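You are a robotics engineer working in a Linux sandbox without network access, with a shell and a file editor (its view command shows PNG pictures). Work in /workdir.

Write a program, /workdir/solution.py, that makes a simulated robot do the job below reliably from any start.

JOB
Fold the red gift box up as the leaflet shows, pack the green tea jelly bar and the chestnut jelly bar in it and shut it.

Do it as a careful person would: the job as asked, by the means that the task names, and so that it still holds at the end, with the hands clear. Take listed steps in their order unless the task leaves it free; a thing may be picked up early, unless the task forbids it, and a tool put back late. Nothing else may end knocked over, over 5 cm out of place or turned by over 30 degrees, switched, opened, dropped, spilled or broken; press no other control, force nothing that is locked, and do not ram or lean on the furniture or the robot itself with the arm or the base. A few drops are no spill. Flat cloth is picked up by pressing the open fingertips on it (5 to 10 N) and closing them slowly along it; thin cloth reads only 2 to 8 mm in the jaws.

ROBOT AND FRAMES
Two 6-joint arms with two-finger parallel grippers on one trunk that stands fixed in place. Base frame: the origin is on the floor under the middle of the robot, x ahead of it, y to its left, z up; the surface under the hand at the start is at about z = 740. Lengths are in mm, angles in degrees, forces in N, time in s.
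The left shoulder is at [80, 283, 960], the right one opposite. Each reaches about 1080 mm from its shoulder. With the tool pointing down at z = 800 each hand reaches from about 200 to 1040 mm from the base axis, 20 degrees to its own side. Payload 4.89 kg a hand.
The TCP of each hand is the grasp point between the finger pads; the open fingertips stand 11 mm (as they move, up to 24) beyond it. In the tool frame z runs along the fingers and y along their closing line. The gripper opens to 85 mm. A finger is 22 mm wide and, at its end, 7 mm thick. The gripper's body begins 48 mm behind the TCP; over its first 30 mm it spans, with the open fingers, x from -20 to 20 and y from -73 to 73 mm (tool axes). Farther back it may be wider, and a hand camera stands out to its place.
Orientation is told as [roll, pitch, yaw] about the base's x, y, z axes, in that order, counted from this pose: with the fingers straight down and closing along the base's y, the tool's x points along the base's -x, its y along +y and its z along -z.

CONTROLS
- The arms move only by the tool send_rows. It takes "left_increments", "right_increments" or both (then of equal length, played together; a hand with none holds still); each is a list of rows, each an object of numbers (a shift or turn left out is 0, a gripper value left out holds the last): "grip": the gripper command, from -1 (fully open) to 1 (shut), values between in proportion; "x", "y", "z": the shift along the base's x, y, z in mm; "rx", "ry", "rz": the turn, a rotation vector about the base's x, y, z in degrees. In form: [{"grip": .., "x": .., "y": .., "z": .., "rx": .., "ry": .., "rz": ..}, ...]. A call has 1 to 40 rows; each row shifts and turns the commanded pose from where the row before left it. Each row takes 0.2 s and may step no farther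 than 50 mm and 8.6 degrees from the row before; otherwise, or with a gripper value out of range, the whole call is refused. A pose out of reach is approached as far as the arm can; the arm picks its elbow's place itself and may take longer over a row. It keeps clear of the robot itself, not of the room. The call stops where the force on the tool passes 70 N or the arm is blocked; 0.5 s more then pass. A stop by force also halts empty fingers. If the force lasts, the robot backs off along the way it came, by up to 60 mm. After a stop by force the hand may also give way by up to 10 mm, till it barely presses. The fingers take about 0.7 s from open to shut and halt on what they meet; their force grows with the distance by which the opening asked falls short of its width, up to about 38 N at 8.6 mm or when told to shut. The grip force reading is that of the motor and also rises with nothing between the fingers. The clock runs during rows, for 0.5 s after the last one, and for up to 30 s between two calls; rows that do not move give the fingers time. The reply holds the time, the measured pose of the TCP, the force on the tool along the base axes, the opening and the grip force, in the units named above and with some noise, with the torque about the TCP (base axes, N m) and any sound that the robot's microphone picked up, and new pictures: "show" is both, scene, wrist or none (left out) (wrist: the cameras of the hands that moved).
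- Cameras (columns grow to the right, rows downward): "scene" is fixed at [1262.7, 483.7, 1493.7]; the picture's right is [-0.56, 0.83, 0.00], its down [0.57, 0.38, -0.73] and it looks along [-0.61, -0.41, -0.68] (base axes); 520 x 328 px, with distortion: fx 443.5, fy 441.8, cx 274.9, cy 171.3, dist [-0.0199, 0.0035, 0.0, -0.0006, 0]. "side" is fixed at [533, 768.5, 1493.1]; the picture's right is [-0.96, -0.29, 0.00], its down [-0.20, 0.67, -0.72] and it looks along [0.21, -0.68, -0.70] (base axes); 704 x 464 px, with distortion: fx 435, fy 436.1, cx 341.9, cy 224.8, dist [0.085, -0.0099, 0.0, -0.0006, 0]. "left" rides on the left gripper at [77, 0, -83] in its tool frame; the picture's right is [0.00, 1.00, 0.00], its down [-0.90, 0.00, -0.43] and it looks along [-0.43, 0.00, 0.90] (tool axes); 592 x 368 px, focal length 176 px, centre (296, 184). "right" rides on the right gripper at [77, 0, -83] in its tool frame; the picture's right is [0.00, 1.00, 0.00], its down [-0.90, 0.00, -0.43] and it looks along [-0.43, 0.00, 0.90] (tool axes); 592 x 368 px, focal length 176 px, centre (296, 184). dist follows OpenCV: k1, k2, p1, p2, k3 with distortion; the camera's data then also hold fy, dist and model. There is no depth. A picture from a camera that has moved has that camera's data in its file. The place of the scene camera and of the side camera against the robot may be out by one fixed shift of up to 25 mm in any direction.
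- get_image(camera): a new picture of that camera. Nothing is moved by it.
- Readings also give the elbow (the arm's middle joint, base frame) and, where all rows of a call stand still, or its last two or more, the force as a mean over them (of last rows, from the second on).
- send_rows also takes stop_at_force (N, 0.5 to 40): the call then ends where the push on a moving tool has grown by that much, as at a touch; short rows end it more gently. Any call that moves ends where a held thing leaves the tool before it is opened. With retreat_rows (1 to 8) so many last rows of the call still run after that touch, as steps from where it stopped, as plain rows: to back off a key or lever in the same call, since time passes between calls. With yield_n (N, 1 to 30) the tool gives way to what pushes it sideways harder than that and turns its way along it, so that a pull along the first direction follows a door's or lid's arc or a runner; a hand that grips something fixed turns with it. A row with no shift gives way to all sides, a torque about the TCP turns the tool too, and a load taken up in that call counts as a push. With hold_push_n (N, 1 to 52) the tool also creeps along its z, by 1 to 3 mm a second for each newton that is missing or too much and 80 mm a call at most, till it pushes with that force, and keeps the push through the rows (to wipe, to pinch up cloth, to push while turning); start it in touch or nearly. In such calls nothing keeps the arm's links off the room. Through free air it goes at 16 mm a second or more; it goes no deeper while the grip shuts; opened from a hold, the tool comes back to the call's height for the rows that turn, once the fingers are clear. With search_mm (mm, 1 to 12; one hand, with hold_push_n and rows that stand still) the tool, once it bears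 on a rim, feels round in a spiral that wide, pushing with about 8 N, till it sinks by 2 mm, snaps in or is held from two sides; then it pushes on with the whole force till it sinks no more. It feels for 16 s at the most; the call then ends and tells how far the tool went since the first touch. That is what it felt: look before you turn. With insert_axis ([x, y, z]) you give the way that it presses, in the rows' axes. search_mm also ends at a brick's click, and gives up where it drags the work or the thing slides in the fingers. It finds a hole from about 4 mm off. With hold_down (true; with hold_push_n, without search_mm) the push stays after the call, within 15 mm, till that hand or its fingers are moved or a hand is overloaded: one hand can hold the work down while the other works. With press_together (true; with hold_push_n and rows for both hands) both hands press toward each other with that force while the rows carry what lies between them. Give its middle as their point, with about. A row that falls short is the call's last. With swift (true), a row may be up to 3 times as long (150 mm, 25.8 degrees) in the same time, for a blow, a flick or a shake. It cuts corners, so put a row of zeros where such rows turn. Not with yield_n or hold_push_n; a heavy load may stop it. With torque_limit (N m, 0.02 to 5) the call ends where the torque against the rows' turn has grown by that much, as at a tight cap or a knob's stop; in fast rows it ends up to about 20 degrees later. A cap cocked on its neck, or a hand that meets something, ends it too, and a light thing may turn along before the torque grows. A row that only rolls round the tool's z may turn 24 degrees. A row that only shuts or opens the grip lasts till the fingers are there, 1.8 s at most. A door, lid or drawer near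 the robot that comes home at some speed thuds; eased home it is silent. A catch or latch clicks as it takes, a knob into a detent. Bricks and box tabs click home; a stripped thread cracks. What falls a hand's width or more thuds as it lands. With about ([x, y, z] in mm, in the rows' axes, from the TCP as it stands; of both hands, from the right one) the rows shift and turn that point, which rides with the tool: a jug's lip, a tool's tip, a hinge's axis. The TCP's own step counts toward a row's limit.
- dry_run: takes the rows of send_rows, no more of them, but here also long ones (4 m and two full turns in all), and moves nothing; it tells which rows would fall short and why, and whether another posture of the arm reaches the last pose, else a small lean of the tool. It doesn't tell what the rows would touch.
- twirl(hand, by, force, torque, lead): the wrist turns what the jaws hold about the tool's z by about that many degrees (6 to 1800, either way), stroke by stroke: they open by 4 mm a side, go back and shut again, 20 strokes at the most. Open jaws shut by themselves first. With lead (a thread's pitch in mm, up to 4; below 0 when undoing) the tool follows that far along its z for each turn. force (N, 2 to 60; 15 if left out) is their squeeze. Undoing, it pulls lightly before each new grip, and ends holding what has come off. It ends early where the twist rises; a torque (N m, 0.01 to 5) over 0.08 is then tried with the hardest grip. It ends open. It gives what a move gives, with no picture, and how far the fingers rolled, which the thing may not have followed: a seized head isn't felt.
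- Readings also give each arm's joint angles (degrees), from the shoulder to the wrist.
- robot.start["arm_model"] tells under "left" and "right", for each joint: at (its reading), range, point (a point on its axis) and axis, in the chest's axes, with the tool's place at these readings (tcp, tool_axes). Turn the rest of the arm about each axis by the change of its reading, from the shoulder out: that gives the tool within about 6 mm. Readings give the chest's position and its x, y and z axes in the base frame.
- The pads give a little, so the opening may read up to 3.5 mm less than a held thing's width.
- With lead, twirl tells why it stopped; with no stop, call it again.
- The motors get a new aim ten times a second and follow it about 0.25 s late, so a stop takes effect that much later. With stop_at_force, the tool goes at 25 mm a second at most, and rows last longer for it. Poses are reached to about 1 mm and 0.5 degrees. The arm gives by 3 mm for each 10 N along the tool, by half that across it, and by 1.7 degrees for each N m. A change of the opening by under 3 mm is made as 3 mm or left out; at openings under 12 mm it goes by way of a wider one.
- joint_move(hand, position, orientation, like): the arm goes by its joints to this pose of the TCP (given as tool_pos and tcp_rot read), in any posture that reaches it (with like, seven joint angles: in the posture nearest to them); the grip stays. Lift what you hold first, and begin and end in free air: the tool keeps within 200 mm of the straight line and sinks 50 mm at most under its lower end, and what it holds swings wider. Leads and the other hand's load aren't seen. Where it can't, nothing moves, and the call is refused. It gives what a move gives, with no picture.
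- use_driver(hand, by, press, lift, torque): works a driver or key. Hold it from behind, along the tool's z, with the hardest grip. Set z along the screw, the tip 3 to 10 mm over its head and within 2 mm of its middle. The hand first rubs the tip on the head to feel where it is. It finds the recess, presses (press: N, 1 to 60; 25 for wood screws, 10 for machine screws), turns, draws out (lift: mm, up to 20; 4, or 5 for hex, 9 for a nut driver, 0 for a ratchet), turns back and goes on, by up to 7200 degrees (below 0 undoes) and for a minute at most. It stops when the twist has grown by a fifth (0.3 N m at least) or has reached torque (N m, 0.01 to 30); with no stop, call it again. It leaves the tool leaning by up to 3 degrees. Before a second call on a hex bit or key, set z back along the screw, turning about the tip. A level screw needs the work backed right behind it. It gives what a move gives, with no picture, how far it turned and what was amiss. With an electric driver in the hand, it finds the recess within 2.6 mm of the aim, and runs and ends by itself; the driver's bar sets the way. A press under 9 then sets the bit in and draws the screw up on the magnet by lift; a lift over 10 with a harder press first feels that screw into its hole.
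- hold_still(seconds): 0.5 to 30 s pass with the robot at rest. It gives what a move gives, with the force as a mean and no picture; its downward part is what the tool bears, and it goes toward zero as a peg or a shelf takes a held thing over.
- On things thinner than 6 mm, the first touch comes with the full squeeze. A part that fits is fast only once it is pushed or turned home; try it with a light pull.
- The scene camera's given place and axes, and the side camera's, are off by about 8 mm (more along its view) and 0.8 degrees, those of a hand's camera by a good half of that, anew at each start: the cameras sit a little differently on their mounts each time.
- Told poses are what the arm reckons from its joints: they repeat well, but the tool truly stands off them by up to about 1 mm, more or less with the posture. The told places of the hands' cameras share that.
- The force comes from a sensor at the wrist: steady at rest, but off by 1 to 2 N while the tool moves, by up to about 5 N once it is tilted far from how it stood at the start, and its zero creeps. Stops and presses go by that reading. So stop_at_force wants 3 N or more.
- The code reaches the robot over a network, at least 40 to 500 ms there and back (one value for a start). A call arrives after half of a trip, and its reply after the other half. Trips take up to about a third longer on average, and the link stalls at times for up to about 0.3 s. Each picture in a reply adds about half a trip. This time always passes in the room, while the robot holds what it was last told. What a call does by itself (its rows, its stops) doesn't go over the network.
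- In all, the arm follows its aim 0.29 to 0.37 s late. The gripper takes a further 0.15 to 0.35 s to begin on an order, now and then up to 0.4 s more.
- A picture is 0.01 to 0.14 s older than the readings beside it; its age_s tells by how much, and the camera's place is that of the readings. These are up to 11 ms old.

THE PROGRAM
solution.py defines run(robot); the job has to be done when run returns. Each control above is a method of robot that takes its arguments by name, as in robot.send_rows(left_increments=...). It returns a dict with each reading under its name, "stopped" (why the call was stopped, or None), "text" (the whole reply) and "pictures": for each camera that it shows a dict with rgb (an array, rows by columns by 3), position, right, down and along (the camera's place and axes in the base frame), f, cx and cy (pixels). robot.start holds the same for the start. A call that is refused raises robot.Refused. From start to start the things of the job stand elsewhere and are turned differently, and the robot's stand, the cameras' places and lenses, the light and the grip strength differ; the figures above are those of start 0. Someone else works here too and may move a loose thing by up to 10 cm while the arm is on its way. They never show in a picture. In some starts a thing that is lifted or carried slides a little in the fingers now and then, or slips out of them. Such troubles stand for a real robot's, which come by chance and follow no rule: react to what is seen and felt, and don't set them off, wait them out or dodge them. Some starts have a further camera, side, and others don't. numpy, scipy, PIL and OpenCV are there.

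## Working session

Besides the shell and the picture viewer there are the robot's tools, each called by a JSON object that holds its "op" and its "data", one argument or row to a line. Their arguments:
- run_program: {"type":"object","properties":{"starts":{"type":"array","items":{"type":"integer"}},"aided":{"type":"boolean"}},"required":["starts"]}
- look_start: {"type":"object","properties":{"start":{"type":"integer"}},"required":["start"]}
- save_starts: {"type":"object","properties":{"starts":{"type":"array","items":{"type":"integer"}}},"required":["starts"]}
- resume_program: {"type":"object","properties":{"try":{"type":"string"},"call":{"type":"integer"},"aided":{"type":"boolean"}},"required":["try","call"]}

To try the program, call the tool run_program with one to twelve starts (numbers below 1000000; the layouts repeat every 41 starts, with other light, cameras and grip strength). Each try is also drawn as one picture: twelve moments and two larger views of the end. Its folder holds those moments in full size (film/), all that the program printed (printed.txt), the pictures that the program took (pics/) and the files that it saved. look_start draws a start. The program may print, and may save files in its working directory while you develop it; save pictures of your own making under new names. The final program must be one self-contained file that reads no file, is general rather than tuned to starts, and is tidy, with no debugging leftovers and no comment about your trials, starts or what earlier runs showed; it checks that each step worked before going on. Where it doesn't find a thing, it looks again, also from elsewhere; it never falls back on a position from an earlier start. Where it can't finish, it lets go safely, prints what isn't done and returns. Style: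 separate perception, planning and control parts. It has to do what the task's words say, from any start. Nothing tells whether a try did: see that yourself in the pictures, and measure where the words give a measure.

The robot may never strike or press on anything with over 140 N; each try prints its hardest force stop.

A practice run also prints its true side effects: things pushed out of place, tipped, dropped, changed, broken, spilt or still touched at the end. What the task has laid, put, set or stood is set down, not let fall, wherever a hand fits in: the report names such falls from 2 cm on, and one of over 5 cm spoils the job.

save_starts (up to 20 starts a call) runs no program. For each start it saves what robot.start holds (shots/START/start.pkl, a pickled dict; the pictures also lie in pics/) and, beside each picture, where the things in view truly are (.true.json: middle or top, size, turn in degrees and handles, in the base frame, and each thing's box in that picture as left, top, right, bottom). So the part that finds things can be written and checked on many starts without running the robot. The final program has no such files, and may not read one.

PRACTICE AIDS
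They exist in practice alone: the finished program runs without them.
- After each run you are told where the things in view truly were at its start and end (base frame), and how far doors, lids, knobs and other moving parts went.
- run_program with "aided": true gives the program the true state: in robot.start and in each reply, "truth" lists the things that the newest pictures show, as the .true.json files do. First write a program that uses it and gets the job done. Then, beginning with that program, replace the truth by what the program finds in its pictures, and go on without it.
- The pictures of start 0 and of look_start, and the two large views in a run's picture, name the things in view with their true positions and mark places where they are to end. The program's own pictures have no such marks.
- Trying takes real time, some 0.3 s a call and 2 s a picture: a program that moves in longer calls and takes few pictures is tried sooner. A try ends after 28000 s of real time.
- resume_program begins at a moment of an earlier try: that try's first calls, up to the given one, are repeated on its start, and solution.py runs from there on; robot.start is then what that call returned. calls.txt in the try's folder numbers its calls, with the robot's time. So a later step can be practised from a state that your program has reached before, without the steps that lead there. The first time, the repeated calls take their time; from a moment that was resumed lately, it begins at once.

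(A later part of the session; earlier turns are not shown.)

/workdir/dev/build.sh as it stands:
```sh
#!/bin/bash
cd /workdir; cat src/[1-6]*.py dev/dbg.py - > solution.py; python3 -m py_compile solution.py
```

```bash
cd /workdir; cat src/*.py > solution.py; wc -l solution.py; awk 'length>120' solution.py; grep -n dbg solution.py; cat src/60_job.py src/70_run.py
```

```text
1482 solution.py


# ======================================================================================
# The job: each step is done, looked at, and done again if it did not work.
# ======================================================================================

TRIES = 3
SPRUNG_FRONT = {"front wall": 51, "wall top": 38, "inner wall": 72}     # where the creases rest with the tabs out


class Job:
    def __init__(self, robot):
        self.hands, self.eyes = Hands(robot), Eyes(ROUGH_TABLE_HEIGHT)
        self.table = self.places = self.box = None
        self.folds, self.bars, self.askew = {}, {}, set()

    def steps(self):
        return [
            ("find the box and the bars", self.survey),
            ("lay the blank square to the robot", self.lay_out),
            ("fold the left side up", lambda: self.fold_side(-1)),
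            ("fold the right side up", lambda: self.fold_side(1)),
            ("fold the left ears in", lambda: self.fold_ears(-1)),
            ("fold the right ears in", lambda: self.fold_ears(1)),
            ("fold the front wall over and lock its tabs", self.fold_front),
            ("crease the left wing", lambda: self.fold_wing(-1)),
            ("crease the right wing", lambda: self.fold_wing(1)),
            ("crease the flap", self.fold_flap),
            ("fold the back wall up", self.fold_back),
            ("see that the tabs have held", self.secure_front),
            ("pack the " + BARS[-1][0], lambda: self.pack(-1)),
            ("pack the " + BARS[1][0], lambda: self.pack(-1, 1)),
            ("shut the lid", self.shut),
        ]

    # ---- looking

    def view_from(self, poses):
        paths = {HAND[side]: [pose] for side, pose in poses.items()}
        self.hands.move_both(paths, settle=True, exact=False)
        return self.hands.pictures(paths)

    def overview(self, x=None, y=220):
        x = self.table.near + 270 if x is None else x
        return self.view_from({side: overview_pose(side, x, self.eyes.height, y) for side in HAND})

    def other_views(self):
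        """Pictures of the whole table, from one place after another."""
        for ahead, y in ((270, 220), (170, 330), (380, 300)):
            yield self.overview(self.table.near + ahead, y)

    def find_anywhere(self, views, folds):
        middle = (700, 0) if self.table is None else (self.table.near + 280, 0)
        yaws = SQUARE + np.arange(-60, 61, 4) if folds else np.arange(-180, 180, 4)
        return self.eyes.search(views, box_parts(folds), "red", middle, 360, yaws)

    def look(self, sides=HAND, hoped=None, feared=None):
        """Finds the box anew; given the folds' angles that may have come about, it also sees what they are."""
        guesses = [{**self.folds, **angles} for angles in (hoped, feared) if angles] + [dict(self.folds)]

        def best(views, anywhere):
            fits = []
            for folds in guesses:
                start = self.find_anywhere(views, folds) if anywhere else self.box
                found = start and self.eyes.box(views, start, folds, list(hoped or ()))
                if found:
                    fits.append((self.eyes.agreement + 0.02 * (folds is guesses[0]), found, folds))
            return max(fits, key=lambda fit: fit[0], default=None)

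        middle = self.box.to_base((0, 20 if self.folds.get("back wall") else 55, 0))
        middle[0] = min(middle[0], self.places.tray.origin[0] + 100)
        fit = best(self.view_from({side: look_pose(side, middle) for side in sides}), False)
        if fit is None and len(sides) == 2:
            fit = next(filter(None, (best(views, True) for views in self.other_views())), None)
        if fit is None:
            raise Failed("the box is not to be seen as it should be")
        _, self.box, self.folds = fit

    def find_bar(self, side, views=None):
        """Finds a bar anywhere on the table; one whose shape does not fit from anywhere lies askew."""
        def seen_in(views, rough=False):
            return self.eyes.bar(views, BARS[side][1], (self.table.near + 320, -side * 200), 400,
                                 lambda points: self.table.room(points) > 10, rough)

        self.askew.discard(side)
        bar = views and seen_in(views) or next(filter(None, map(seen_in, self.other_views())), None)
        if bar is None:
            self.askew.add(side)
            bar = seen_in(self.overview(), rough=True)
        if bar is None:
            raise Failed(f"the {BARS[side][0]} is not to be seen")
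        self.bars[side] = bar

    def survey(self):
        """Maps the table, feels its height, and learns from the flat blank how the cameras sit."""
        hands, eyes = self.hands, self.eyes
        hands.move_both({hand: [(vec(*here[:2], eyes.height + 390), axes)] for hand, (here, axes) in hands.aim.items()})
        for stations in (((470, 220), (700, 220)), ((420, 330), (600, 150), (780, 300)), ((520, 160), (660, 360))):
            far = [view for x, y in stations for view in self.overview(x, y)]
            blank = self.find_anywhere(far, {})
            blank = blank and eyes.calibrate(far, blank)
            if not blank:
                continue
            self.table = eyes.table(far, blank)
            middle = blank.to_base((0, 55, 0))
            middle[:2] = min(middle[0], self.table.near + 300), np.clip(middle[1], -80, 80)
            near = self.view_from({side: look_pose(side, middle) for side in HAND})
            blank = eyes.calibrate(far + near, blank)
            if blank and self.feel_table(blank):
                self.box = eyes.calibrate(far + near, blank, felt=True)
                if self.box:
                    self.table = eyes.table(far, self.box)
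                    self.places = Places(self.table, eyes.height)
                    return
        raise Failed("the flat box is not to be seen")

    def feel_table(self, blank):
        """Touches the blank's floor; tells whether it was at about the height seen."""
        hands, eyes = self.hands, self.eyes
        spot = blank.origin
        side = -1 if spot[1] > 0 else 1
        above = [Frame(spot, SQUARE).pose((0, 0, z), outward(side), TIP, 0) for z in (120, 40)]
        hands.move_both({HAND[side]: above, HAND[-side]: [overview_pose(-side, 550, eyes.height, 420)]}, settle=True)
        hands.shift(HAND[side], -26 * UP, step=5.0, stop_at_force=4)
        met = hands.touch(HAND[side], -30 * UP)
        felt = hands.point(HAND[side], TIP)[2] - CARD
        hands.move(HAND[side], above[:1], settle=True)
        if met and abs(felt - eyes.height) < 14:
            eyes.height = felt
            return True
        return False

    # ---- trying again

    def back_off(self):
        """Sets down a bar that is held, loosens the jaws and takes both hands up."""
        hands, paths = self.hands, {}
        for hand in HAND.values():
            hands.aim[hand] = hands.pose(hand)
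            if self.holds_bar(hand):
                hands.shift(hand, -90 * UP, step=5, stop_at_force=4, exact=False)
            here, axes = hands.aim[hand]
            gap = hands.gap(hand) + (12 if hands.reply[hand + "_grip_force"] > 5 else 0)
            paths[hand] = [(here, axes, gap)] * 4 + [(vec(*here[:2], max(here[2], self.eyes.height + 190)), axes)]
        hands.move_both(paths, step=25, settle=True, exact=False)

    def until(self, done, action, check, tries=TRIES):
        for _ in range(tries):
            if done():
                return
            try:
                action()
            except Failed as trouble:
                print("Backing off:", trouble)
                self.back_off()
            check()
        if not done():
            raise Failed("it did not work in several tries")

    def fold(self, action, wanted, along=None, sprung=None, clicks=0):
        """Does a fold till it shows and that many tabs were heard to click in.

        wanted holds (least, expected, most) for each angle, along the angles that change with them,
        and sprung the angles to which the card goes back if it does not catch.
        """
        def done():
            return (all(least <= self.folds.get(name, 0) <= most for name, (least, _, most) in wanted.items())
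                    and self.hands.clicks >= heard + clicks)

        heard = self.hands.clicks
        hoped = {**{name: angles[1] for name, angles in wanted.items()}, **(along or {})}
        self.until(done, action, lambda: self.look(hoped=hoped, feared=sprung))

    # ---- laying the blank out

    def lay_out(self):
        def in_the_way():
            frames = sweep(self.box, self.places.tray, self.table)
            return [side for side, bar in self.bars.items()
                    if leeway(bar.to_base(bar_parts()[0]), frames, self.places).min() < 12]

        def done():
            end = sweep(self.box, self.places.tray, self.table)[-1]
            return (abs(wrap(self.box.yaw - SQUARE)) < 4.5 and np.linalg.norm(self.box.origin - end.origin) < 25
                    and not in_the_way())

        def action():
            frames, blocking = sweep(self.box, self.places.tray, self.table), in_the_way()
            for side in blocking:
                self.park(side, parking_place(side, self.bars[side], frames, self.places, self.table))
            if not blocking:
                self.slide_blank(frames)

        def check():
            for views in self.other_views():
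                found = self.find_anywhere(views, {})
                found = found and self.eyes.box(views, found, {})
                if found:
                    self.box = found
                    for side in BARS:
                        self.find_bar(side, views)
                    return
            raise Failed("the flat box is not to be seen")

        check()
        self.until(done, action, check, tries=12)

    def slide_blank(self, frames):
        """Presses both hands' fingertips on the blank, which then slides over the mat with them."""
        hands, paths = self.hands, sweep_paths(frames)
        hands.move_both({hand: raised(path[:1], 170) for hand, path in paths.items()}, settle=True, exact=False)
        found = self.eyes.box(hands.pictures(paths), self.box, {})
        if found is None or np.linalg.norm(found.origin - self.box.origin) > 10:
            raise Failed("the blank is not where it was")
        hands.move_both({hand: raised(path[:1], 12) for hand, path in paths.items()})
        heights = dict.fromkeys(paths, -1.0)
        for _ in range(2):
            hands.move_both({hand: raised(path[:1], heights[hand]) for hand, path in paths.items()}, step=4, rest=2)
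            for hand in paths:
                heights[hand] += GIVE * (hands.force(hand)[2] - 13)
        if min(hands.force(hand)[2] for hand in paths) < 6:
            raise Failed("the fingers met no card")
        hands.move_both({hand: raised(path, heights[hand]) for hand, path in paths.items()}, step=30)
        hands.move_both({hand: raised(path[-1:], 120) for hand, path in paths.items()})

    # ---- bars

    def easier_place(self, side):
        return easier_place(side, self.bars[side], self.box, bool(self.folds), side in self.askew)

    def within_grasp(self, side):
        """Tells whether a bar can be gripped; if not, draws it to an easier place with the fingertips on its top."""
        hands, hand, start, goal = self.hands, HAND[side], self.bars[side].origin, self.easier_place(side)
        if goal is None:
            return True
        fence = fence_path(self.box, -side) if self.folds and in_box(self.bars[side], self.box) else None
        if fence:
            hands.move(HAND[-side], fence, step=25, rest=1)
        hands.move(hand, [reaching_pose(side, start + 190 * UP)], settle=True, exact=False)
        hands.move(hand, [reaching_pose(side, start + 70 * UP)], settle=True)
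        if hands.touch(hand, -52 * UP):
            hands.push(hand, -UP, 6, rest=4)
            here, axes = hands.aim[hand]
            hands.push(hand, -UP, 6, [(here + 1.1 * (goal - start), axes)], step=6)
        hands.shift(hand, 110 * UP, settle=True, exact=False)
        if fence:
            hands.move(HAND[-side], fence[::-1])
        return False

    def pick(self, side):
        """Grips a bar across its width, after a look from right above it; gives its frame as gripped."""
        hands, hand, (name, colour) = self.hands, HAND[side], BARS[side]
        bar, height = as_gripped(side, self.bars[side]), 70
        gap = 60 if self.folds and in_box(bar, self.box) else 72
        hands.move(hand, [bar_pose(bar, 170, 85)], exact=False)
        for _ in range(2 * TRIES):
            if self.easier_place(side) is not None:
                raise Failed(f"the fingers cannot get at the {name}")
            seen = self.eyes.bar(self.view_from({side: bar_pose(bar, height, gap)}), colour, bar.origin, 130)
            if seen is None:
                raise Failed(f"the {name} is not where it was")
            before, bar, self.bars[side] = bar, as_gripped(side, seen), seen
            moved = np.linalg.norm(bar.origin - before.origin) > 12
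            if height < 70 and not moved:
                break
            height = 70 if moved else 26
            if moved:
                hands.move(hand, [bar_pose(before, height, gap)])
        hands.move(hand, [bar_pose(bar, 26, gap)], rest=1)
        if hands.move(hand, [bar_pose(bar, 0)], step=5, stop_at_force=8):
            raise Failed(f"the fingers came down on something at the {name}")
        hands.move(hand, [bar_pose(bar, 0, 48)], rest=5)
        self.check_grip(hand)
        return bar

    def holds_bar(self, hand):
        return 48.5 < self.hands.gap(hand) < 57 and self.hands.reply[hand + "_grip_force"] > 5

    def check_grip(self, hand):
        if not self.holds_bar(hand):
            raise Failed("the bar is not in the jaws")

    def carry(self, hand, path, place):
        """Carries the bar to above a place and sets it down; if it cannot, brings it back out over the wall."""
        hands, low, height = self.hands, bar_pose(place, 18)[0][2], np.inf
        try:
            hands.move(hand, path, step=30, rest=1, restarts=0)
            self.check_grip(hand)
            while height > low and hands.move(hand, [bar_pose(place, 10)], step=5, stop_at_force=5, restarts=0):
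                self.check_grip(hand)
                before, height = height, hands.aim[hand][0][2]
                if height > before - 3:     # a single stop may be just the jolt of the bar sliding in the jaws
                    raise Failed("the bar came down on something")
        except Failed:
            here, axes = hands.aim[hand]
            if self.holds_bar(hand) and here[2] > low:
                over_wall = raised([(vec(*here[:2], path[-1][0][2]), axes), path[-2]], 30)
                hands.move(hand, over_wall + path[-3:-2], step=30, restarts=0)
            raise
        self.set_down(hand, bar_pose(place, 0))

    def set_down(self, hand, pose):
        hands = self.hands
        hands.move(hand, [(pose[0] - 5 * UP, pose[1])], step=2, stop_at_force=3, restarts=0)
        hands.move(hand, [(*hands.aim[hand], 58)], rest=3)
        hands.shift(hand, 110 * UP, step=25, exact=False)

    def park(self, side, place):
        if self.within_grasp(side):
            bar = self.pick(side)
            self.carry(HAND[side], [bar_pose(bar, 12), bar_pose(place, 12)], place)

    def packed(self, side):
        """Tells whether a bar lies flat on the box's floor, clear of the flap and the wings."""
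        corners = self.box.from_base(self.bars[side].to_base(bar_parts()[0]))
        return (side not in self.askew and (side * corners[:, 0]).min() > 0
                and np.all(np.abs(corners[:, :2] - (0, 2)) < (80, 57)))

    def look_inside(self, sides):
        self.look()
        slot = bar_slot(self.box, sides[-1])
        self.hands.move(HAND[sides[-1]], [bar_pose(slot, 190, 85)])
        views = self.view_from({sides[-1]: bar_pose(slot, 130, 85)})
        for side in sides:
            self.find_bar(side, views)

    def pack(self, *sides):
        """Packs the last of these bars and sees to it that all of them lie in the box."""
        fallen = set()

        def amiss():
            return [side for side in sides if side in fallen or not self.packed(side)]

        def action():
            side = amiss()[0]
            self.look()
            if self.within_grasp(side):
                bar = self.pick(side)
                fallen.add(side)            # unless it is set down
                self.carry(HAND[side], carry_path(bar, self.box, side), bar_slot(self.box, side))
                fallen.discard(side)

        try:
            self.until(lambda: not amiss(), action, lambda: self.look_inside(sides), tries=9)
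        except Failed:
            if not all(map(self.packed, sides)):
                raise

    # ---- folding

    def hold(self, side, spot, place, lean=(0.36, 0)):
        """One hand presses the box down at a spot and slides it to its place; the other takes a last look."""
        hands, hand = self.hands, HAND[side]
        axes, spot = tool_axes(side * RIGHT, vec(side * lean[0], lean[1], 1)), vec(*spot, 0)
        hands.move(hand, [self.box.pose(spot + z * UP, axes, TIP, 0) for z in (140, 75)], rest=1)
        self.look([-side])
        hands.move(hand, [self.box.pose(spot + z * UP, axes, TIP) for z in (75, 13)])
        if not hands.touch(hand, -16 * UP, 4):
            raise Failed("the fingers met no card")
        way = self.slide(hand, place)
        hands.press(hand, 24)
        self.look([-side])
        if np.linalg.norm((self.box.from_base(hands.point(hand, TIP)) - spot)[:2]) > 12 + 0.5 * way:
            raise Failed("the box is not held where it should be")

    def slide(self, hand, place):
        """Slides the box to a place with the fingertips that touch it; tells how far that is."""
        hands, way = self.hands, (place.origin - self.box.origin) * (1, 1, 0)
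        length = np.linalg.norm(way)
        if length > 6:
            hands.push(hand, -UP, 14, rest=4)
            here, axes = hands.aim[hand]
            there = here + 1.25 * way       # the fingertips slip a little
            hands.move(hand, [(there + 1.5 * way / length, axes)] * 2 + [(there, axes)], step=15)
            self.box = Frame(self.box.origin + way, self.box.yaw)
        return length

    def let_go(self, side):
        self.hands.shift(HAND[side], 125 * UP)

    def flick(self, hand, panel, top=40):
        """Feels for the table and the panel's edge, then lifts the edge."""
        hands = self.hands

        def fingertip():
            return self.box.from_base(hands.point(hand, panel.lead)) - panel.edge

        def resistance():
            return (hands.force(hand) - free) @ self.box.axes @ panel.out

        hands.move(hand, [panel.at(5, panel.clear), panel.at(5, 7)], settle=True)
        free = hands.force(hand)
        on_table = hands.move(hand, [panel.at(5, -4)], step=2, stop_at_force=3)
        panel.edge[2] += fingertip()[2]     # lower than the card, where that stands out over the table's edge
        sink = 1.5 if on_table else 0
        for _ in range(2 * TRIES):
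            for reach in (4, 7, 10):
                hands.move(hand, [panel.at(5, -sink)] * (reach == 4) + [panel.at(-reach, -sink)], step=4, rest=1)
                if resistance() > 7:
                    break
            else:
                raise Failed("the fingers met no edge")
            panel.edge += (fingertip() @ panel.out + 0.6) * panel.out
            hands.move(hand, panel.flick(top))
            lifted = resistance() > 1.5
            hands.move(hand, [panel.at(8, panel.depth * sin(top)), panel.at(8, 6)], settle=True)
            if lifted:
                return
        raise Failed("the edge did not come up")

    def raise_panel(self, side, name, panel, peak):
        if self.folds.get(name, 0) < 10:
            self.flick(HAND[side], panel)
        else:
            self.hands.move(HAND[side], [panel.at(8, panel.clear), panel.at(8, 6)], settle=True)
        self.hands.move(HAND[side], panel.fold(peak))
        self.let_go(-side)

    def fold_side(self, side):
        name = HAND[side] + " side"

        def action():
            self.hold(-side, (-side * 25, 0), self.places.tray)
            self.raise_panel(side, name, Panel(self.box, (side * 143, 0), side * RIGHT, 52), 180)
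        self.fold(action, {name: (75, 86, 100)}, {f"{HAND[side]} {end} ear": -38 for end in ("front", "back")})

    def fold_ears(self, side):
        ears = {1: HAND[side] + " back ear", -1: HAND[side] + " front ear"}

        def action():
            self.hold(-side, (-side * 25, 0), self.box)
            for end, name in ears.items():
                if self.folds[name] < 80:
                    self.hands.move(HAND[side], ear_path(self.box, side, end, 86))
            self.let_go(-side)
        self.fold(action, {name: (80, 92, 106) for name in ears.values()}, {HAND[side] + " side": 86})

    def fold_front(self):
        hands = self.hands

        def action():
            self.hold(-1, (0, 45), self.places.tray, lean=(0.3, 0.27))
            wall, top, inner = (self.folds.get(name, 0) for name in ("front wall", "wall top", "inner wall"))
            panel = Panel(self.box, (0, -172), -BACK, 53)
            hands.move("right", [self.box.pose((70, -160, 110), panel.axes, TIP)])
            if wall + top + inner < 10:
                self.flick("right", panel, top=50)
                self.box = Frame(self.box.to_base((0, panel.edge[1] + 172, 0)), self.box.yaw)
            box = self.box
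            if wall + top + inner < 115:
                hands.move("right", [panel.at(8, 6)] + front_path(box))
                hands.move("right", straddle_path(box, [(-73, -28, 52)]), step=6)
            else:
                hands.move("right", creased_front_path(box, wall), step=25)
            hands.move("right", straddle_path(box, [(-65.5, -27, 45), (-65.5, -33, 31)]), step=6)
            here, axes = hands.aim["left"]
            hands.move("left", [(here + 95 * UP, axes), ridge_pose(box, 125, -100)], settle=True)
            self.lock_tabs(box)
            hands.move("left", [ridge_pose(box, 75), ridge_pose(box, 140, -120)])
            hands.move("right", release_path(box))

        doubled = {"wall top": 87, "inner wall": 92}        # no outline shows these: the clicks tell
        self.fold(action, {"front wall": (84, 90, 96)}, {**doubled, "left side": 89, "right side": 89},
                  SPRUNG_FRONT, clicks=2)
        self.folds.update({**doubled, "left front ear": 90, "right front ear": 90})

    def lock_tabs(self, box):
        """The jaws hold the tabs over their slots, and both hands take the inner wall down till they click in.

        The jaws close low on the wall: higher up, they would jam the tabs on the floor.
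        """
        hands, heard = self.hands, self.hands.clicks
        for gap in (3.0, 2.0, 4.0, 1.0):
            outer, inner = -62 - gap / 2, -62 + gap / 2
            stages = [(-65.5, -37, 21), (-65.5, -44, 16), (-65.5, -52, 16), (outer, inner, 16)]
            hands.move("right", straddle_path(box, stages), step=6, rest=2)
            if hands.gap("right") > 8.5:    # more than the three layers of card
                continue
            hands.move("left", [ridge_pose(box, 75), ridge_pose(box, 61)], settle=True)
            for ridge, jaws in ((50, 16), (47, 14), (46, 11), (45, 8), (44, 6), (42, 4), (40, 3)):
                position, axes, _ = straddle_path(box, [(outer, inner, jaws)])[0]
                hands.move_both({"left": [ridge_pose(box, ridge)], "right": [(position, axes)]}, step=4, rest=1)
                if hands.clicks >= heard + 2:
                    return
                if max(hands.force(hand)[2] for hand in HAND.values()) > 32:
                    break
            hands.move("left", [ridge_pose(box, 75)], step=6)

    def fold_wing(self, side):
        name = HAND[side] + " wing"

        def action():
            self.hold(-side, (-side * 25, 180), self.places.lid)
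            self.raise_panel(side, name, Panel(self.box, (side * 133.5, 194), side * RIGHT, 46), 180)
        self.fold(action, {name: (80, 92, 105)})

    def fold_flap(self):
        def action():
            self.hold(-1, (-25, 180), self.places.lid)
            panel = Panel(self.box, (20, 283.5), BACK, 44.8)
            self.hands.move("right", [self.box.pose((110, 265, 105), panel.axes, TIP)])
            self.raise_panel(1, "flap", panel, 120)
            self.hands.shift("right", self.box.axes @ vec(100, -30, 60))
        self.fold(action, {"flap": (45, 62, 90)})

    def fold_back(self):
        hands = self.hands

        def action():
            self.hold(-1, (-25, 0), self.places.lid, lean=(0.36, -0.2))
            box, start = self.box, self.folds.get("back wall", 0)
            hands.move("right", [wing_pose(box, start, 26, 110), wing_pose(box, start, 26, 50)], settle=True)
            hands.move("right", [wing_pose(box, start, gap) for gap in (26, 12, 0)], step=20, rest=3)
            hands.move("right", [wing_pose(box, wall, 0) for wall in (*np.arange(start, 90, 5), *range(90, 44, -5))]
                       + [wing_pose(box, 45, 24)] * 4 + [wing_pose(box, 45, 24, 70)], settle=True)
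            hands.shift("right", box.axes @ vec(60, -40, 30))
            self.slide("left", self.places.shut)
            self.let_go(-1)
        self.fold(action, {"back wall": (22, 35, 75)}, {"lid": 0})

    def secure_front(self):
        """Locks the front wall anew if the back wall, bearing on the ears, has levered its tabs out."""
        locked = dict(self.folds)
        self.look(hoped={"front wall": 90}, feared=SPRUNG_FRONT)
        if self.folds["front wall"] < 70:
            self.fold_front()
        else:
            self.folds = locked

    def square_up(self):
        """Spreads the sides from inside with both hands and, holding the box so, slides it back to its place."""
        hands, box, place = self.hands, self.box, self.places.shut
        hands.move_both(spread_paths([box], (75, 150), (62, 38)), settle=True)
        hands.move_both(spread_paths([box], (84, 38)), step=2, stop_at_force=4)
        width = np.linalg.norm(hands.point("left", TIP) - hands.point("right", TIP))
        frames = [Frame(box.origin + share * (place.origin - box.origin), box.yaw + share * wrap(place.yaw - box.yaw))
                  for share in np.linspace(0, 1, 9)]
        hands.move_both(spread_paths(frames, (width / 2 + 1, 38)), step=15)
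        hands.move_both(spread_paths([place], (62, 38), (75, 150)))
        self.box = place
        self.look()

    def tip_lid_over(self):
        """Stands the back wall up and tips the lid over; lets it back if a wing lands on a side that leans in."""
        hands, box = self.hands, self.box
        beside, over, slide_out = lid_paths(box, self.folds["back wall"], self.folds["lid"])
        hands.move_both({"right": beside, "left": [stop_pose(box, 25, 150), stop_pose(box, 15)]}, settle=True)
        hands.move("left", [stop_pose(box)], step=8)
        free = hands.force("right")
        hands.move("right", over, step=20, rest=1)
        went_in = np.linalg.norm(hands.force("right") - free) < 6.5
        hands.move("right", slide_out if went_in else (beside + over)[::-1], step=20)
        hands.move("left", [stop_pose(box, 45, 35), stop_pose(box, 50, 160)])
        return went_in

    def tuck_flap_in(self):
        """The left hand bends the flap in behind the front wall while the right one presses the lid down."""
        hands, box = self.hands, self.box
        hands.move("left", [tuck_pose(box, 60, 50, off=45), tuck_pose(box, 60, 50, off=12)], settle=True)
        hands.move("left", [tuck_pose(box, 60, flap) for flap in range(50, 117, 11)])
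        stages = [(62, 116, 30), (64, 116, 30), (67, 116, 30), (70, 116, 30), (73, 114, 24), (76, 108, 18)]
        hands.move_both({"right": [lid_pose(box, 90, stage[0]) for stage in stages],
                         "left": [tuck_pose(box, *stage) for stage in stages]})
        hands.move("left", [tuck_pose(box, 76, 108, 18, off=15), tuck_pose(box, 60, 50, off=50)])
        hands.move("right", [lid_pose(box, 90, lid) for lid in (80, 84, 88, 91)], step=3, rest=1, stop_at_force=8)
        hands.shift("right", 90 * UP, step=15)

    def shut(self):
        def action():
            lies_open = self.folds["back wall"] < 65
            sprang_back = lies_open and self.folds["lid"] > 8
            if sprang_back:
                self.look_inside((-1, 1))
                self.pack(-1, 1)
            self.look()
            astray = (np.linalg.norm(self.box.origin - self.places.shut.origin) > 40
                      or abs(wrap(self.box.yaw - SQUARE)) > 15)
            if sprang_back or (lies_open and astray):
                self.square_up()
            if self.tip_lid_over():
                self.tuck_flap_in()

        self.fold(action, {"back wall": (84, 89, 95), "lid": (85, 91, 98), "flap": (75, 88, 105)},
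                  sprung={"back wall": 48, "lid": 34, "flap": 48})
        self.overview()


def run(robot):
    job = Job(robot)
    steps = job.steps()
    for index, (what, step) in enumerate(steps):
        try:
            step()
        except (Failed, robot.Refused) as trouble:
            print(f"Could not {what}: {trouble}.")
            print("Not done:", "; ".join(name for name, _ in steps[index:]) + ".")
            try:
                job.back_off()
            except (Failed, robot.Refused) as trouble:
                print("The hands are not clear:", trouble)
            return
    print("The box is folded, both bars are in it and the lid is shut.")
```

```bash
cd /workdir; cat dev/mkt.sh; ls dev; ls -d tries/* 2>/dev/null | tail -15; ls
```

```text
#!/bin/bash
# mkt.sh RUN state < test source (defines test(job))
cd /workdir; read n st < runs/$1/state$2.txt; echo "resume $1 at call $n"
(cat -; printf '\ndef run(robot):\n    dev_run(robot,"%s",call=%s,test=test)\n' "$st" $n) | dev/build.sh
70_tray_aided_v1.py
70_tray_aided_v2.py
arm.py
build.sh
common.py
dbg.py
geo.py
grid.py
handview.py
lg.sh
lib0.py
lw.sh
m1.png
m2.png
mk.sh
mkl.sh
mkt.sh
mosaic.py
ortho.py
sheet.py
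solution_055.py
solution_060.py
solution_071.py
src_046
src_048
src_051
src_056
src_060
src_071
sub.py
t_bar.py
t_close.py
t_col.py
t_cover.py
t_front.py
t_looks.py
t_m.py
t_mask.py
t_one.py
t_perc.py
t_reach.py
t_reach2.py
t_size.py
t_table.py
__pycache__
dev
log.txt
pics
runs
shots
solution.py
src
start0
```

```bash
cd /workdir; cat dev/dbg.py; cat dev/build.sh; ls runs | tail -20; ls runs/072_start3009; cat runs/072_start3009/state6.txt; ls runs/087*; cat runs/087*/printed.txt | tail -20
```

```text
# ---- development only
import pickle,zlib,base64,time
np.set_printoptions(suppress=True,precision=1,linewidth=200)
SH={'left front ear':'LF','right front ear':'RF','left back ear':'LB','right back ear':'RB','left side':'LS','right side':'RS','front wall':'FW','wall top':'WT','inner wall':'IW','back wall':'BW','lid':'LID','flap':'FL','left wing':'LW','right wing':'RW'}
TRUTH={}
LOG=open('log.txt','w')
def take(r):
    t=r.get('truth') or []
    if isinstance(t,dict): t=t.get('things',[])
    for x in t: TRUTH[x['name'].replace('red gift box ','').replace('lid wing','wing').replace('lid flap','flap')]=x
class Spy:
    def __init__(s,robot,n=0): s.r=robot; s.start=robot.start; s.Refused=robot.Refused; s.n=n; s.t=0; take(robot.start)
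    def __getattr__(s,name):
        f=getattr(s.r,name)
        def call(**kw):
            r=f(**kw); s.n+=1; take(r); s.t=r.get('clock',s.t)
            if name=='send_rows':
                line=f"{s.n} t={r['clock']}"
                for h in ('left','right'):
                    if h+'_increments' in kw: line+=f" {h[0]}[{len(kw[h+'_increments'])}] {r[h+'_tool_pos']} F{r[h+'_wrist_force']} g{r[h+'_finger_gap']}/{r[h+'_grip_force']}"
                    else: line+=f" ({h[0]} F{r[h+'_wrist_force']})"
                extra=[l for l in r['text'].split('\n') if not l.startswith(('left_','right_','clock','chest','truth')) and 'joints allow' not in l and l.strip()]
                LOG.write(line+' '+' | '.join(extra)[:260].replace('the force on the tool changed by as much as was asked; the commanded pose now lies on the row\'s line, as far along as the tool got','F')+'\n'); LOG.flush()
                if s.watch: s.show()
            else:
                LOG.write(f"{s.n} {name} {kw if len(str(kw))<80 else ''}\n")
                if name=='get_image': s.pic[kw['camera']]=(s.n,r['pictures'][kw['camera']])
            return r
        return call
    pic={}; watch=None
    def show(s):
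        TRUTH.clear()
        for c in s.watch: r=s.r.get_image(camera=c); s.n+=1; take(r)
        b=TRUTH.get('red gift box')
        LOG.write('     T '+' '.join(f"{v}={TRUTH[k]['now']:.1f}" for k,v in SH.items() if k in TRUTH and abs(TRUTH[k]['now'])>1.5)+tab()+(f" {b['centre']} {b['yaw']}" if b else '')+f" gaps {r.get('left_finger_gap')} {r.get('right_finger_gap')}\n")
def tab():
    if not all(k in TRUTH for k in ('front wall','wall top','inner wall')): return ''
    p=dict(zip(PANELS,box_parts({k:TRUTH[k]['now'] for k in ('front wall','wall top','inner wall')})))['right tab']
    m=(p[0]+p[4])/2; return f" tab y={m[1]:.2f} z={m[2]:.2f}"
def dev_run(robot,state=None,first=0,last=99,call=0,test=None):
    spy=Spy(robot,call); job=Job(spy)
    if state:
        d=pickle.loads(zlib.decompress(base64.b64decode(state)))
        job.eyes.height,job.eyes.mounts,job.folds=d['height'],d['mounts'],d['folds']
        job.box=Frame(*d['box']); job.bars={k:Frame(*v) for k,v in d['bars'].items()}
        job.table=Table(d['corner'],d['free']); job.places=Places(job.table,job.eyes.height)
    box0,bar0=job.eyes.box,job.eyes.bar
    def box(views,frame,folds,unsure=()):
        before=dict(folds); r=box0(views,frame,folds,unsure); b=TRUTH.get('red gift box')
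        pickle.dump(dict(pics={v.hand:spy.pic[v.hand][1] for v in views},frame=(frame.origin,frame.yaw),folds=before,unsure=list(unsure),height=job.eyes.height,mounts=job.eyes.mounts,truth=dict(TRUTH)),open(f'look{spy.n:03d}.pkl','wb'))
        line=f"  look{spy.n} "+('none' if r is None else f"{r.origin[:2]} {r.yaw:.1f} a={job.eyes.agreement:.2f}")
        if r and b: line+=f" err{r.origin[:2]-b['centre'][:2]} {wrap(r.yaw-b['yaw']):.1f}"
        line+=' '+' '.join(f"{SH[k]}={folds.get(k,0):.0f}"+(f"/{TRUTH[k]['now']:.0f}" if k in TRUTH else '') for k in unsure)
        LOG.write(line+'\n'); return r
    def bar(views,colour,*a,**k):
        r=bar0(views,colour,*a,**k); b=TRUTH.get({c:n for n,c in BARS.values()}[colour])
        LOG.write(f"  bar{spy.n} {colour} "+('none' if r is None else f"{r.origin[:2]} {r.yaw:.1f} a={job.eyes.agreement:.2f}")+(f" err{r.origin[:2]-b['centre'][:2]} {wrap(r.yaw-b['yaw'],180):.1f}" if r and b else '')+'\n'); return r
    job.eyes.box,job.eyes.bar=box,bar
    job.spy=spy
    if test and not test(job): LOG.close(); return
    for i,(what,step) in enumerate(job.steps()):
        if not first<=i<=last: continue
        LOG.write(f"== {i} {what} after call {spy.n} t={spy.t}\n")
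        if i:
            d=dict(height=job.eyes.height,mounts=job.eyes.mounts,folds=job.folds,box=(job.box.origin,job.box.yaw),bars={k:(v.origin,v.yaw) for k,v in job.bars.items()},corner=job.table.corner,free=job.table.clearance>0)
            open(f'state{i}.txt','w').write(f"{spy.n} "+base64.b64encode(zlib.compress(pickle.dumps(d))).decode())
        try: step()
        except Failed as e:
            print('FAILED',i,what,e,'call',spy.n); LOG.write(f'FAILED {e}\n'); break
        if i==0: LOG.write(f"  height {job.eyes.height:.1f} near {job.table.near} places {job.places.tray.origin} {job.places.lid.origin} {job.places.shut.origin} {job.eyes.mounts}\n")
    LOG.close()
#!/bin/bash
cd /workdir; cat src/[1-6]*.py dev/dbg.py - > solution.py; python3 -m py_compile solution.py
071_start3006
071_start3007
071_start3008
071_start3009
072_start3009
073_start3009
074_start3009
075_start3009
076_start3009
077_start3009
078_start3009
079_start3009
080_start1019
081_start3009
082_start3009
083_start1011
084_start1011
085_start3009
086_start3009
087_start3009
calls.txt
film
film.png
log.txt
look017.pkl
look033.pkl
look036.pkl
look044.pkl
look047.pkl
look055.pkl
look058.pkl
look063.pkl
look073.pkl
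look076.pkl
look081.pkl
look094.pkl
look097.pkl
look102.pkl
look111.pkl
look114.pkl
look119.pkl
look128.pkl
look131.pkl
look136.pkl
look171.pkl
pics
printed.txt
solution.py
state1.txt
state2.txt
state3.txt
state4.txt
state5.txt
state6.txt
128 eJzt099r1XUcx/Gd/Thuy2aLpptGCBF4tRY1UiocnsLo1KCRQoXYzvY9ndG2Y2fngENTK/Yrvlf5MULoIukml3+ABZ1TkqE3yygvKkIIAkMKhkj0gzo7Z9Y8zeii92ufU88HouK+fs/r/dQdqj8yXVdT8oLbFEZTwdCzqawL147mRvaMd+4eSGeCzpHccHaoP5PpH3dhdGygf7g/4w67sKH0TPHXwez4nmDhT2qTm93M9JTrc5vidWHkftfb2/vIb0Wln+I1WZeINa7/8MyJ1tunetxk8bkwOpLOjWbH3MKn1w8HyaxL1Yard2eCgfToWDaTG8gWX5xqCFeNDpYXHHbxmgkXiyRc+XMi8eiESzXPxLomHjh++qFjHYVzfZkd7134ZeuJO47dF+2+kj94KlZ4a4PLb2+6+PPJxOf5x5uTPcGD+a2uOCdsyJQOTt2SWrvw3lR75Vvnun48F5m9kH/17Gsf3xq/mL/UcuntOz/rKERfbjw5n0vk06uHC/Nt5/MH2p6eveneM6W35sKGZHp4sHxV08JVG8eGBgOXqk81xxpvCHf99Hr3E4sBWkpfTmbSo9mNQTFs+ZlncnOduX07F5+5sfRMon/guSWP/HC867YtT159pLl0x9KP+TT7ydRHLTsWv76m/PXKz5l5NJ39Orj6kpbyQxUf1HF03dyag4vP5MK6RHrvMr3qyr3a32+93P39wy/1BOv3po9uay388c9d7LK9sPOdfU3rkpcnXVif6M+UApX+b1z/fd99M/Ru/KnpntNtm7/YdfPzPde+b8P52fzdX70y6eKR67/iy1jDB/NvvNjj+rZ8eyVyoHLS/jejZ0+1TxZPixb/u48Gmb+5rvytck+h9MuhyWteFdYnM0Hw17/82NDCj0mXWhXWJu5a+g2yf5lvkJltrb9GagAAAAAAAAAAAAAAAAAAAAAAAAAAAAAAAAAAAAAAAAAAAAAAAAAAAAAAALAyIvgTnVXorEJoEUKLEFqE0CKEFiG0CKFFCC1CaBFCixBahNAihBYhtAihRQgtQmgRQosQWoTQIoQWIbQIoUUILUJoEUKLEFqE0CKEFiG0CKFFCC1CaBFCixBahNAihBYhtAihRQgtQmgRQosQWoTQIoQWIbQIoUUILUJoEUKLEFqE0CKEFiG0CKFFCC1CaBFCixBahNAihBYhtAihRQgtQmgRQosQWoTQIoQWIbQIoUUILUJoEUKLEFqE0CKEFiG0CKFFCC1CaBFCixBahNAihBYhtAihRQgtQmgRQosQWoTQIoQWIbQIoUUILUJoEUKLEFqE0CKEFrEKTekKhBYhtAihRQgtQmgRQosQWoTQIoQWIbQIoUUILUJoEUKLEFqE0CJ0FiG0CKFFCC1CaBFCixBahNAihBYhtAihRQgtQmgRQosQWoTQIoQWIbQIoUUILUJoEUKLWIWmdAVCi/z/Qq/Q4v9UaJ8n/ytR5auNLvF8nv1os5GGm2U3VMNGw826I6pgouFm4RVVMNFws/CKKphouFl4RRVMNNwsvKIKJhpuFl5RBRMNNwvP8H6g5WblGf4vNNysPMP/hYablWf4v9BytPAM/xdajhae4f9Cy9HCM7wfaDlaeIf3A21X6+7wfqDtat0d3g+0Xa27w/uBtqt1d3g/0Ha17g7vB9qu1t3h/UDb1bo7vB9ou1p3h/cDbVfr7vB+oO1q3R3eD7RdrbvD+4G2q3V3eD/QdrXuDu8H2q7W3eH9QNvVujt832e7WniI7/tsVwsP8X2f7WrhIb7vs10tvMTzecarhZd4Ps94tfAQ3/fZrhYe4vs+29XCQzyfZ7taeYnn82xXKy/xfJ7tauUlns+zXa28xPN5tquVl3g+z3a18hLP59muVl7i9zrb1dJT/F5nu1p6itfjTEerb/F5m+Vo/S3LfsAKBfzHqrAzAAAAAAAAAAAAAAAAAAAAAAAAAAAAAAAAAAAAAAAAAAAAAAAAAAAAAAAA4Lsj0cXfuKxL5Dp/B1t/NBo=calls.txt
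film
film.png
log.txt
look131.pkl
look134.pkl
look137.pkl
look140.pkl
pics
printed.txt
solution.py
Traceback (most recent call last):
  File "solution.py", line 1547, in run
    dev_run(robot,"eJzt099r1XUcx/Gd/Thuy2aLpptGCBF4tRY1UiocnsLo1KCRQoXYzvY9ndG2Y2fngENTK/Yrvlf5MULoIukml3+ABZ1TkqE3yygvKkIIAkMKhkj0gzo7Z9Y8zeii92ufU88HouK+fs/r/dQdqj8yXVdT8oLbFEZTwdCzqawL147mRvaMd+4eSGeCzpHccHaoP5PpH3dhdGygf7g/4w67sKH0TPHXwez4nmDhT2qTm93M9JTrc5vidWHkftfb2/vIb0Wln+I1WZeINa7/8MyJ1tunetxk8bkwOpLOjWbH3MKn1w8HyaxL1Yard2eCgfToWDaTG8gWX5xqCFeNDpYXHHbxmgkXiyRc+XMi8eiESzXPxLomHjh++qFjHYVzfZkd7134ZeuJO47dF+2+kj94KlZ4a4PLb2+6+PPJxOf5x5uTPcGD+a2uOCdsyJQOTt2SWrvw3lR75Vvnun48F5m9kH/17Gsf3xq/mL/UcuntOz/rKERfbjw5n0vk06uHC/Nt5/MH2p6eveneM6W35sKGZHp4sHxV08JVG8eGBgOXqk81xxpvCHf99Hr3E4sBWkpfTmbSo9mNQTFs+ZlncnOduX07F5+5sfRMon/guSWP/HC867YtT159pLl0x9KP+TT7ydRHLTsWv76m/PXKz5l5NJ39Orj6kpbyQxUf1HF03dyag4vP5MK6RHrvMr3qyr3a32+93P39wy/1BOv3po9uay388c9d7LK9sPOdfU3rkpcnXVif6M+UApX+b1z/fd99M/Ru/KnpntNtm7/YdfPzPde+b8P52fzdX70y6eKR67/iy1jDB/NvvNjj+rZ8eyVyoHLS/jejZ0+1TxZPixb/u48Gmb+5rvytck+h9MuhyWteFdYnM0Hw17/82NDCj0mXWhXWJu5a+g2yf5lvkJltrb9GagAAAAAAAAAAAAAAAAAAAAAAAAAAAAAAAAAAAAAAAAAAAAAAAAAAAAAAALAyIvgTnVXorEJoEUKLEFqE0CKEFiG0CKFFCC1CaBFCixBahNAihBYhtAihRQgtQmgRQosQWoTQIoQWIbQIoUUILUJoEUKLEFqE0CKEFiG0CKFFCC1CaBFCixBahNAihBYhtAihRQgtQmgRQosQWoTQIoQWIbQIoUUILUJoEUKLEFqE0CKEFiG0CKFFCC1CaBFCixBahNAihBYhtAihRQgtQmgRQosQWoTQIoQWIbQIoUUILUJoEUKLEFqE0CKEFiG0CKFFCC1CaBFCixBahNAihBYhtAihRQgtQmgRQosQWoTQIoQWIbQIoUUILUJoEUKLEFqE0CKEFrEKTekKhBYhtAihRQgtQmgRQosQWoTQIoQWIbQIoUUILUJoEUKLEFqE0CJ0FiG0CKFFCC1CaBFCixBahNAihBYhtAihRQgtQmgRQosQWoTQIoQWIbQIoUUILUJoEUKLWIWmdAVCi/z/Qq/Q4v9UaJ8n/ytR5auNLvF8nv1os5GGm2U3VMNGw826I6pgouFm4RVVMNFws/CKKphouFl4RRVMNNwsvKIKJhpuFl5RBRMNNwvP8H6g5WblGf4vNNysPMP/hYablWf4v9BytPAM/xdajhae4f9Cy9HCM7wfaDlaeIf3A21X6+7wfqDtat0d3g+0Xa27w/uBtqt1d3g/0Ha17g7vB9qu1t3h/UDb1bo7vB9ou1p3h/cDbVfr7vB+oO1q3R3eD7RdrbvD+4G2q3V3eD/QdrXuDu8H2q7W3eH9QNvVujt832e7WniI7/tsVwsP8X2f7WrhIb7vs10tvMTzecarhZd4Ps94tfAQ3/fZrhYe4vs+29XCQzyfZ7taeYnn82xXKy/xfJ7tauUlns+zXa28xPN5tquVl3g+z3a18hLP59muVl7i9zrb1dJT/F5nu1p6itfjTEerb/F5m+Vo/S3LfsAKBfzHqrAzAAAAAAAAAAAAAAAAAAAAAAAAAAAAAAAAAAAAAAAAAAAAAAAAAAAAAAAA4Lsj0cXfuKxL5Dp/B1t/NBo=",call=128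,test=test)
    ~~~~~~~^^^^^^^^^^^^^^^^^^^^^^^^^^^^^^^^^^^^^^^^^^^^^^^^^^^^^^^^^^^^^^^^^^^^^^^^^^^^^^^^^^^^^^^^^^^^^^^^^^^^^^^^^^^^^^^^^^^^^^^^^^^^^^^^^^^^^^^^^^^^^^^^^^^^^^^^^^^^^^^^^^^^^^^^^^^^^^^^^^^^^^^^^^^^^^^^^^^^^^^^^^^^^^^^^^^^^^^^^^^^^^^^^^^^^^^^^^^^^^^^^^^^^^^^^^^^^^^^^^^^^^^^^^^^^^^^^^^^^^^^^^^^^^^^^^^^^^^^^^^^^^^^^^^^^^^^^^^^^^^^^^^^^^^^^^^^^^^^^^^^^^^^^^^^^^^^^^^^^^^^^^^^^^^^^^^^^^^^^^^^^^^^^^^^^^^^^^^^^^^^^^^^^^^^^^^^^^^^^^^^^^^^^^^^^^^^^^^^^^^^^^^^^^^^^^^^^^^^^^^^^^^^^^^^^^^^^^^^^^^^^^^^^^^^^^^^^^^^^^^^^^^^^^^^^^^^^^^^^^^^^^^^^^^^^^^^^^^^^^^^^^^^^^^^^^^^^^^^^^^^^^^^^^^^^^^^^^^^^^^^^^^^^^^^^^^^^^^^^^^^^^^^^^^^^^^^^^^^^^^^^^^^^^^^^^^^^^^^^^^^^^^^^^^^^^^^^^^^^^^^^^^^^^^^^^^^^^^^^^^^^^^^^^^^^^^^^^^^^^^^^^^^^^^^^^^^^^^^^^^^^^^^^^^^^^^^^^^^^^^^^^^^^^^^^^^^^^^^^^^^^^^^^^^^^^^^^^^^^^^^^^^^^^^^^^^^^^^^^^^^^^^^^^^^^^^^^^^^^^^^^^^^^^^^^^^^^^^^^^^^^^^^^^^^^^^^^^^^^^^^^^^^^^^^^^^^^^^^^^^^^^^^^^^^^^^^^^^^^^^^^^^^^^^^^^^^^^^^^^^^^^^^^^^^^^^^^^^^^^^^^^^^^^^^^^^^^^^^^^^^^^^^^^^^^^^^^^^^^^^^^^^^^^^^^^^^^^^^^^^^^^^^^^^^^^^^^^^^^^^^^^^^^^^^^^^^^^^^^^^^^^^^^^^^^^^^^^^^^^^^^^^^^^^^^^^^^^^^^^^^^^^^^^^^^^^^^^^^^^^^^^^^^^^^^^^^^^^^^^^^^^^^^^^^^^^^^^^^^^^^^^^^^^^^^^^^^^^^^^^^^^^^^^^^^^^^^^^^^^^^^^^^^^^^^^^^^^^^^^^^^^^^^^^^^^^^^^^^^^^^^^^^^^^^^^^^^^^^^^^^^^^^^^^^^^^^^^^^^^^^^^^^^^^^^^^^^^^^^^^^^^^^^^^^^^^^^^^^^^^^^^^^^^^^^^^^^^^^^^^^^^^^^^^^^^^^^^^^^^^^^^^^^^^^^^^^^^^^^^^^^^^^^^^^^^^^^^^^^^^^^^^^^^^^^^^^^^^^^^^^^^^^^^^^^^^^^^^^^^^^^^^^^^^^^^^^^^^^^^^^^^^^^^^^^^^^^^^^^^^^^^^^^^^^^^^^^^^^^^^^^^^^^^^^^^^^^^^^^^^^^^^^^^^^^^^^^^^^^^^^^^^^^^^^^^^^^^^^^^^^^^^^^^^^^^^^^^^^^^^^^^^^^^^^^^^^^^^^^^^^^^^^^^^^^^^^^^^^^^^^^^^^^^^^^^^^^^^^^^^^^^^^^^^^^^^^^^^^^^^^^^^^^^^^^^^^^^^^^^^^^^^^^^^^^^^^^^^^^^^^^^^^^^^^^^^^^^^^^^^^^^^^^^^^^^^^^^^^^^^^^^^^^^^^^^^^^^^^^^^^^^^^^^^^^^^^^^^^^^^^^^^^^^^^^^^^^^^^^^^^^^^^^^^^^^^^^^^^^^^^^^^^^^^^^^^^^^^^^^^^^^^^^^^^^^^^^^^^^^^^^^^^^^^^^^^^^^^^^^^^^^^^^^^^^^^^^^^^^^^^^^^^^^^^^^^^^^^^^^^^^^^^^^^^^^^^^^^^^^^^^^^^^^^^^^^^^^^^^^^^^^^^^^^^^^^^^^^^^^^^^^^^^^^^^^^^^^^^^^^^^^^^^^^^^^^^^^^^^^^^^^^^^^^^^^^^^^^^^^^^^^^^^^^^^^^^^
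  File "solution.py", line 1527, in dev_run
    if test and not test(job): LOG.close(); return
                    ~~~~^^^^^
  File "solution.py", line 1542, in test
    job.look()
    ~~~~~~~~^^
  File "solution.py", line 956, in look
    raise Failed("the box is not to be seen as it should be")
<run_path>.Failed: the box is not to be seen as it should be
```

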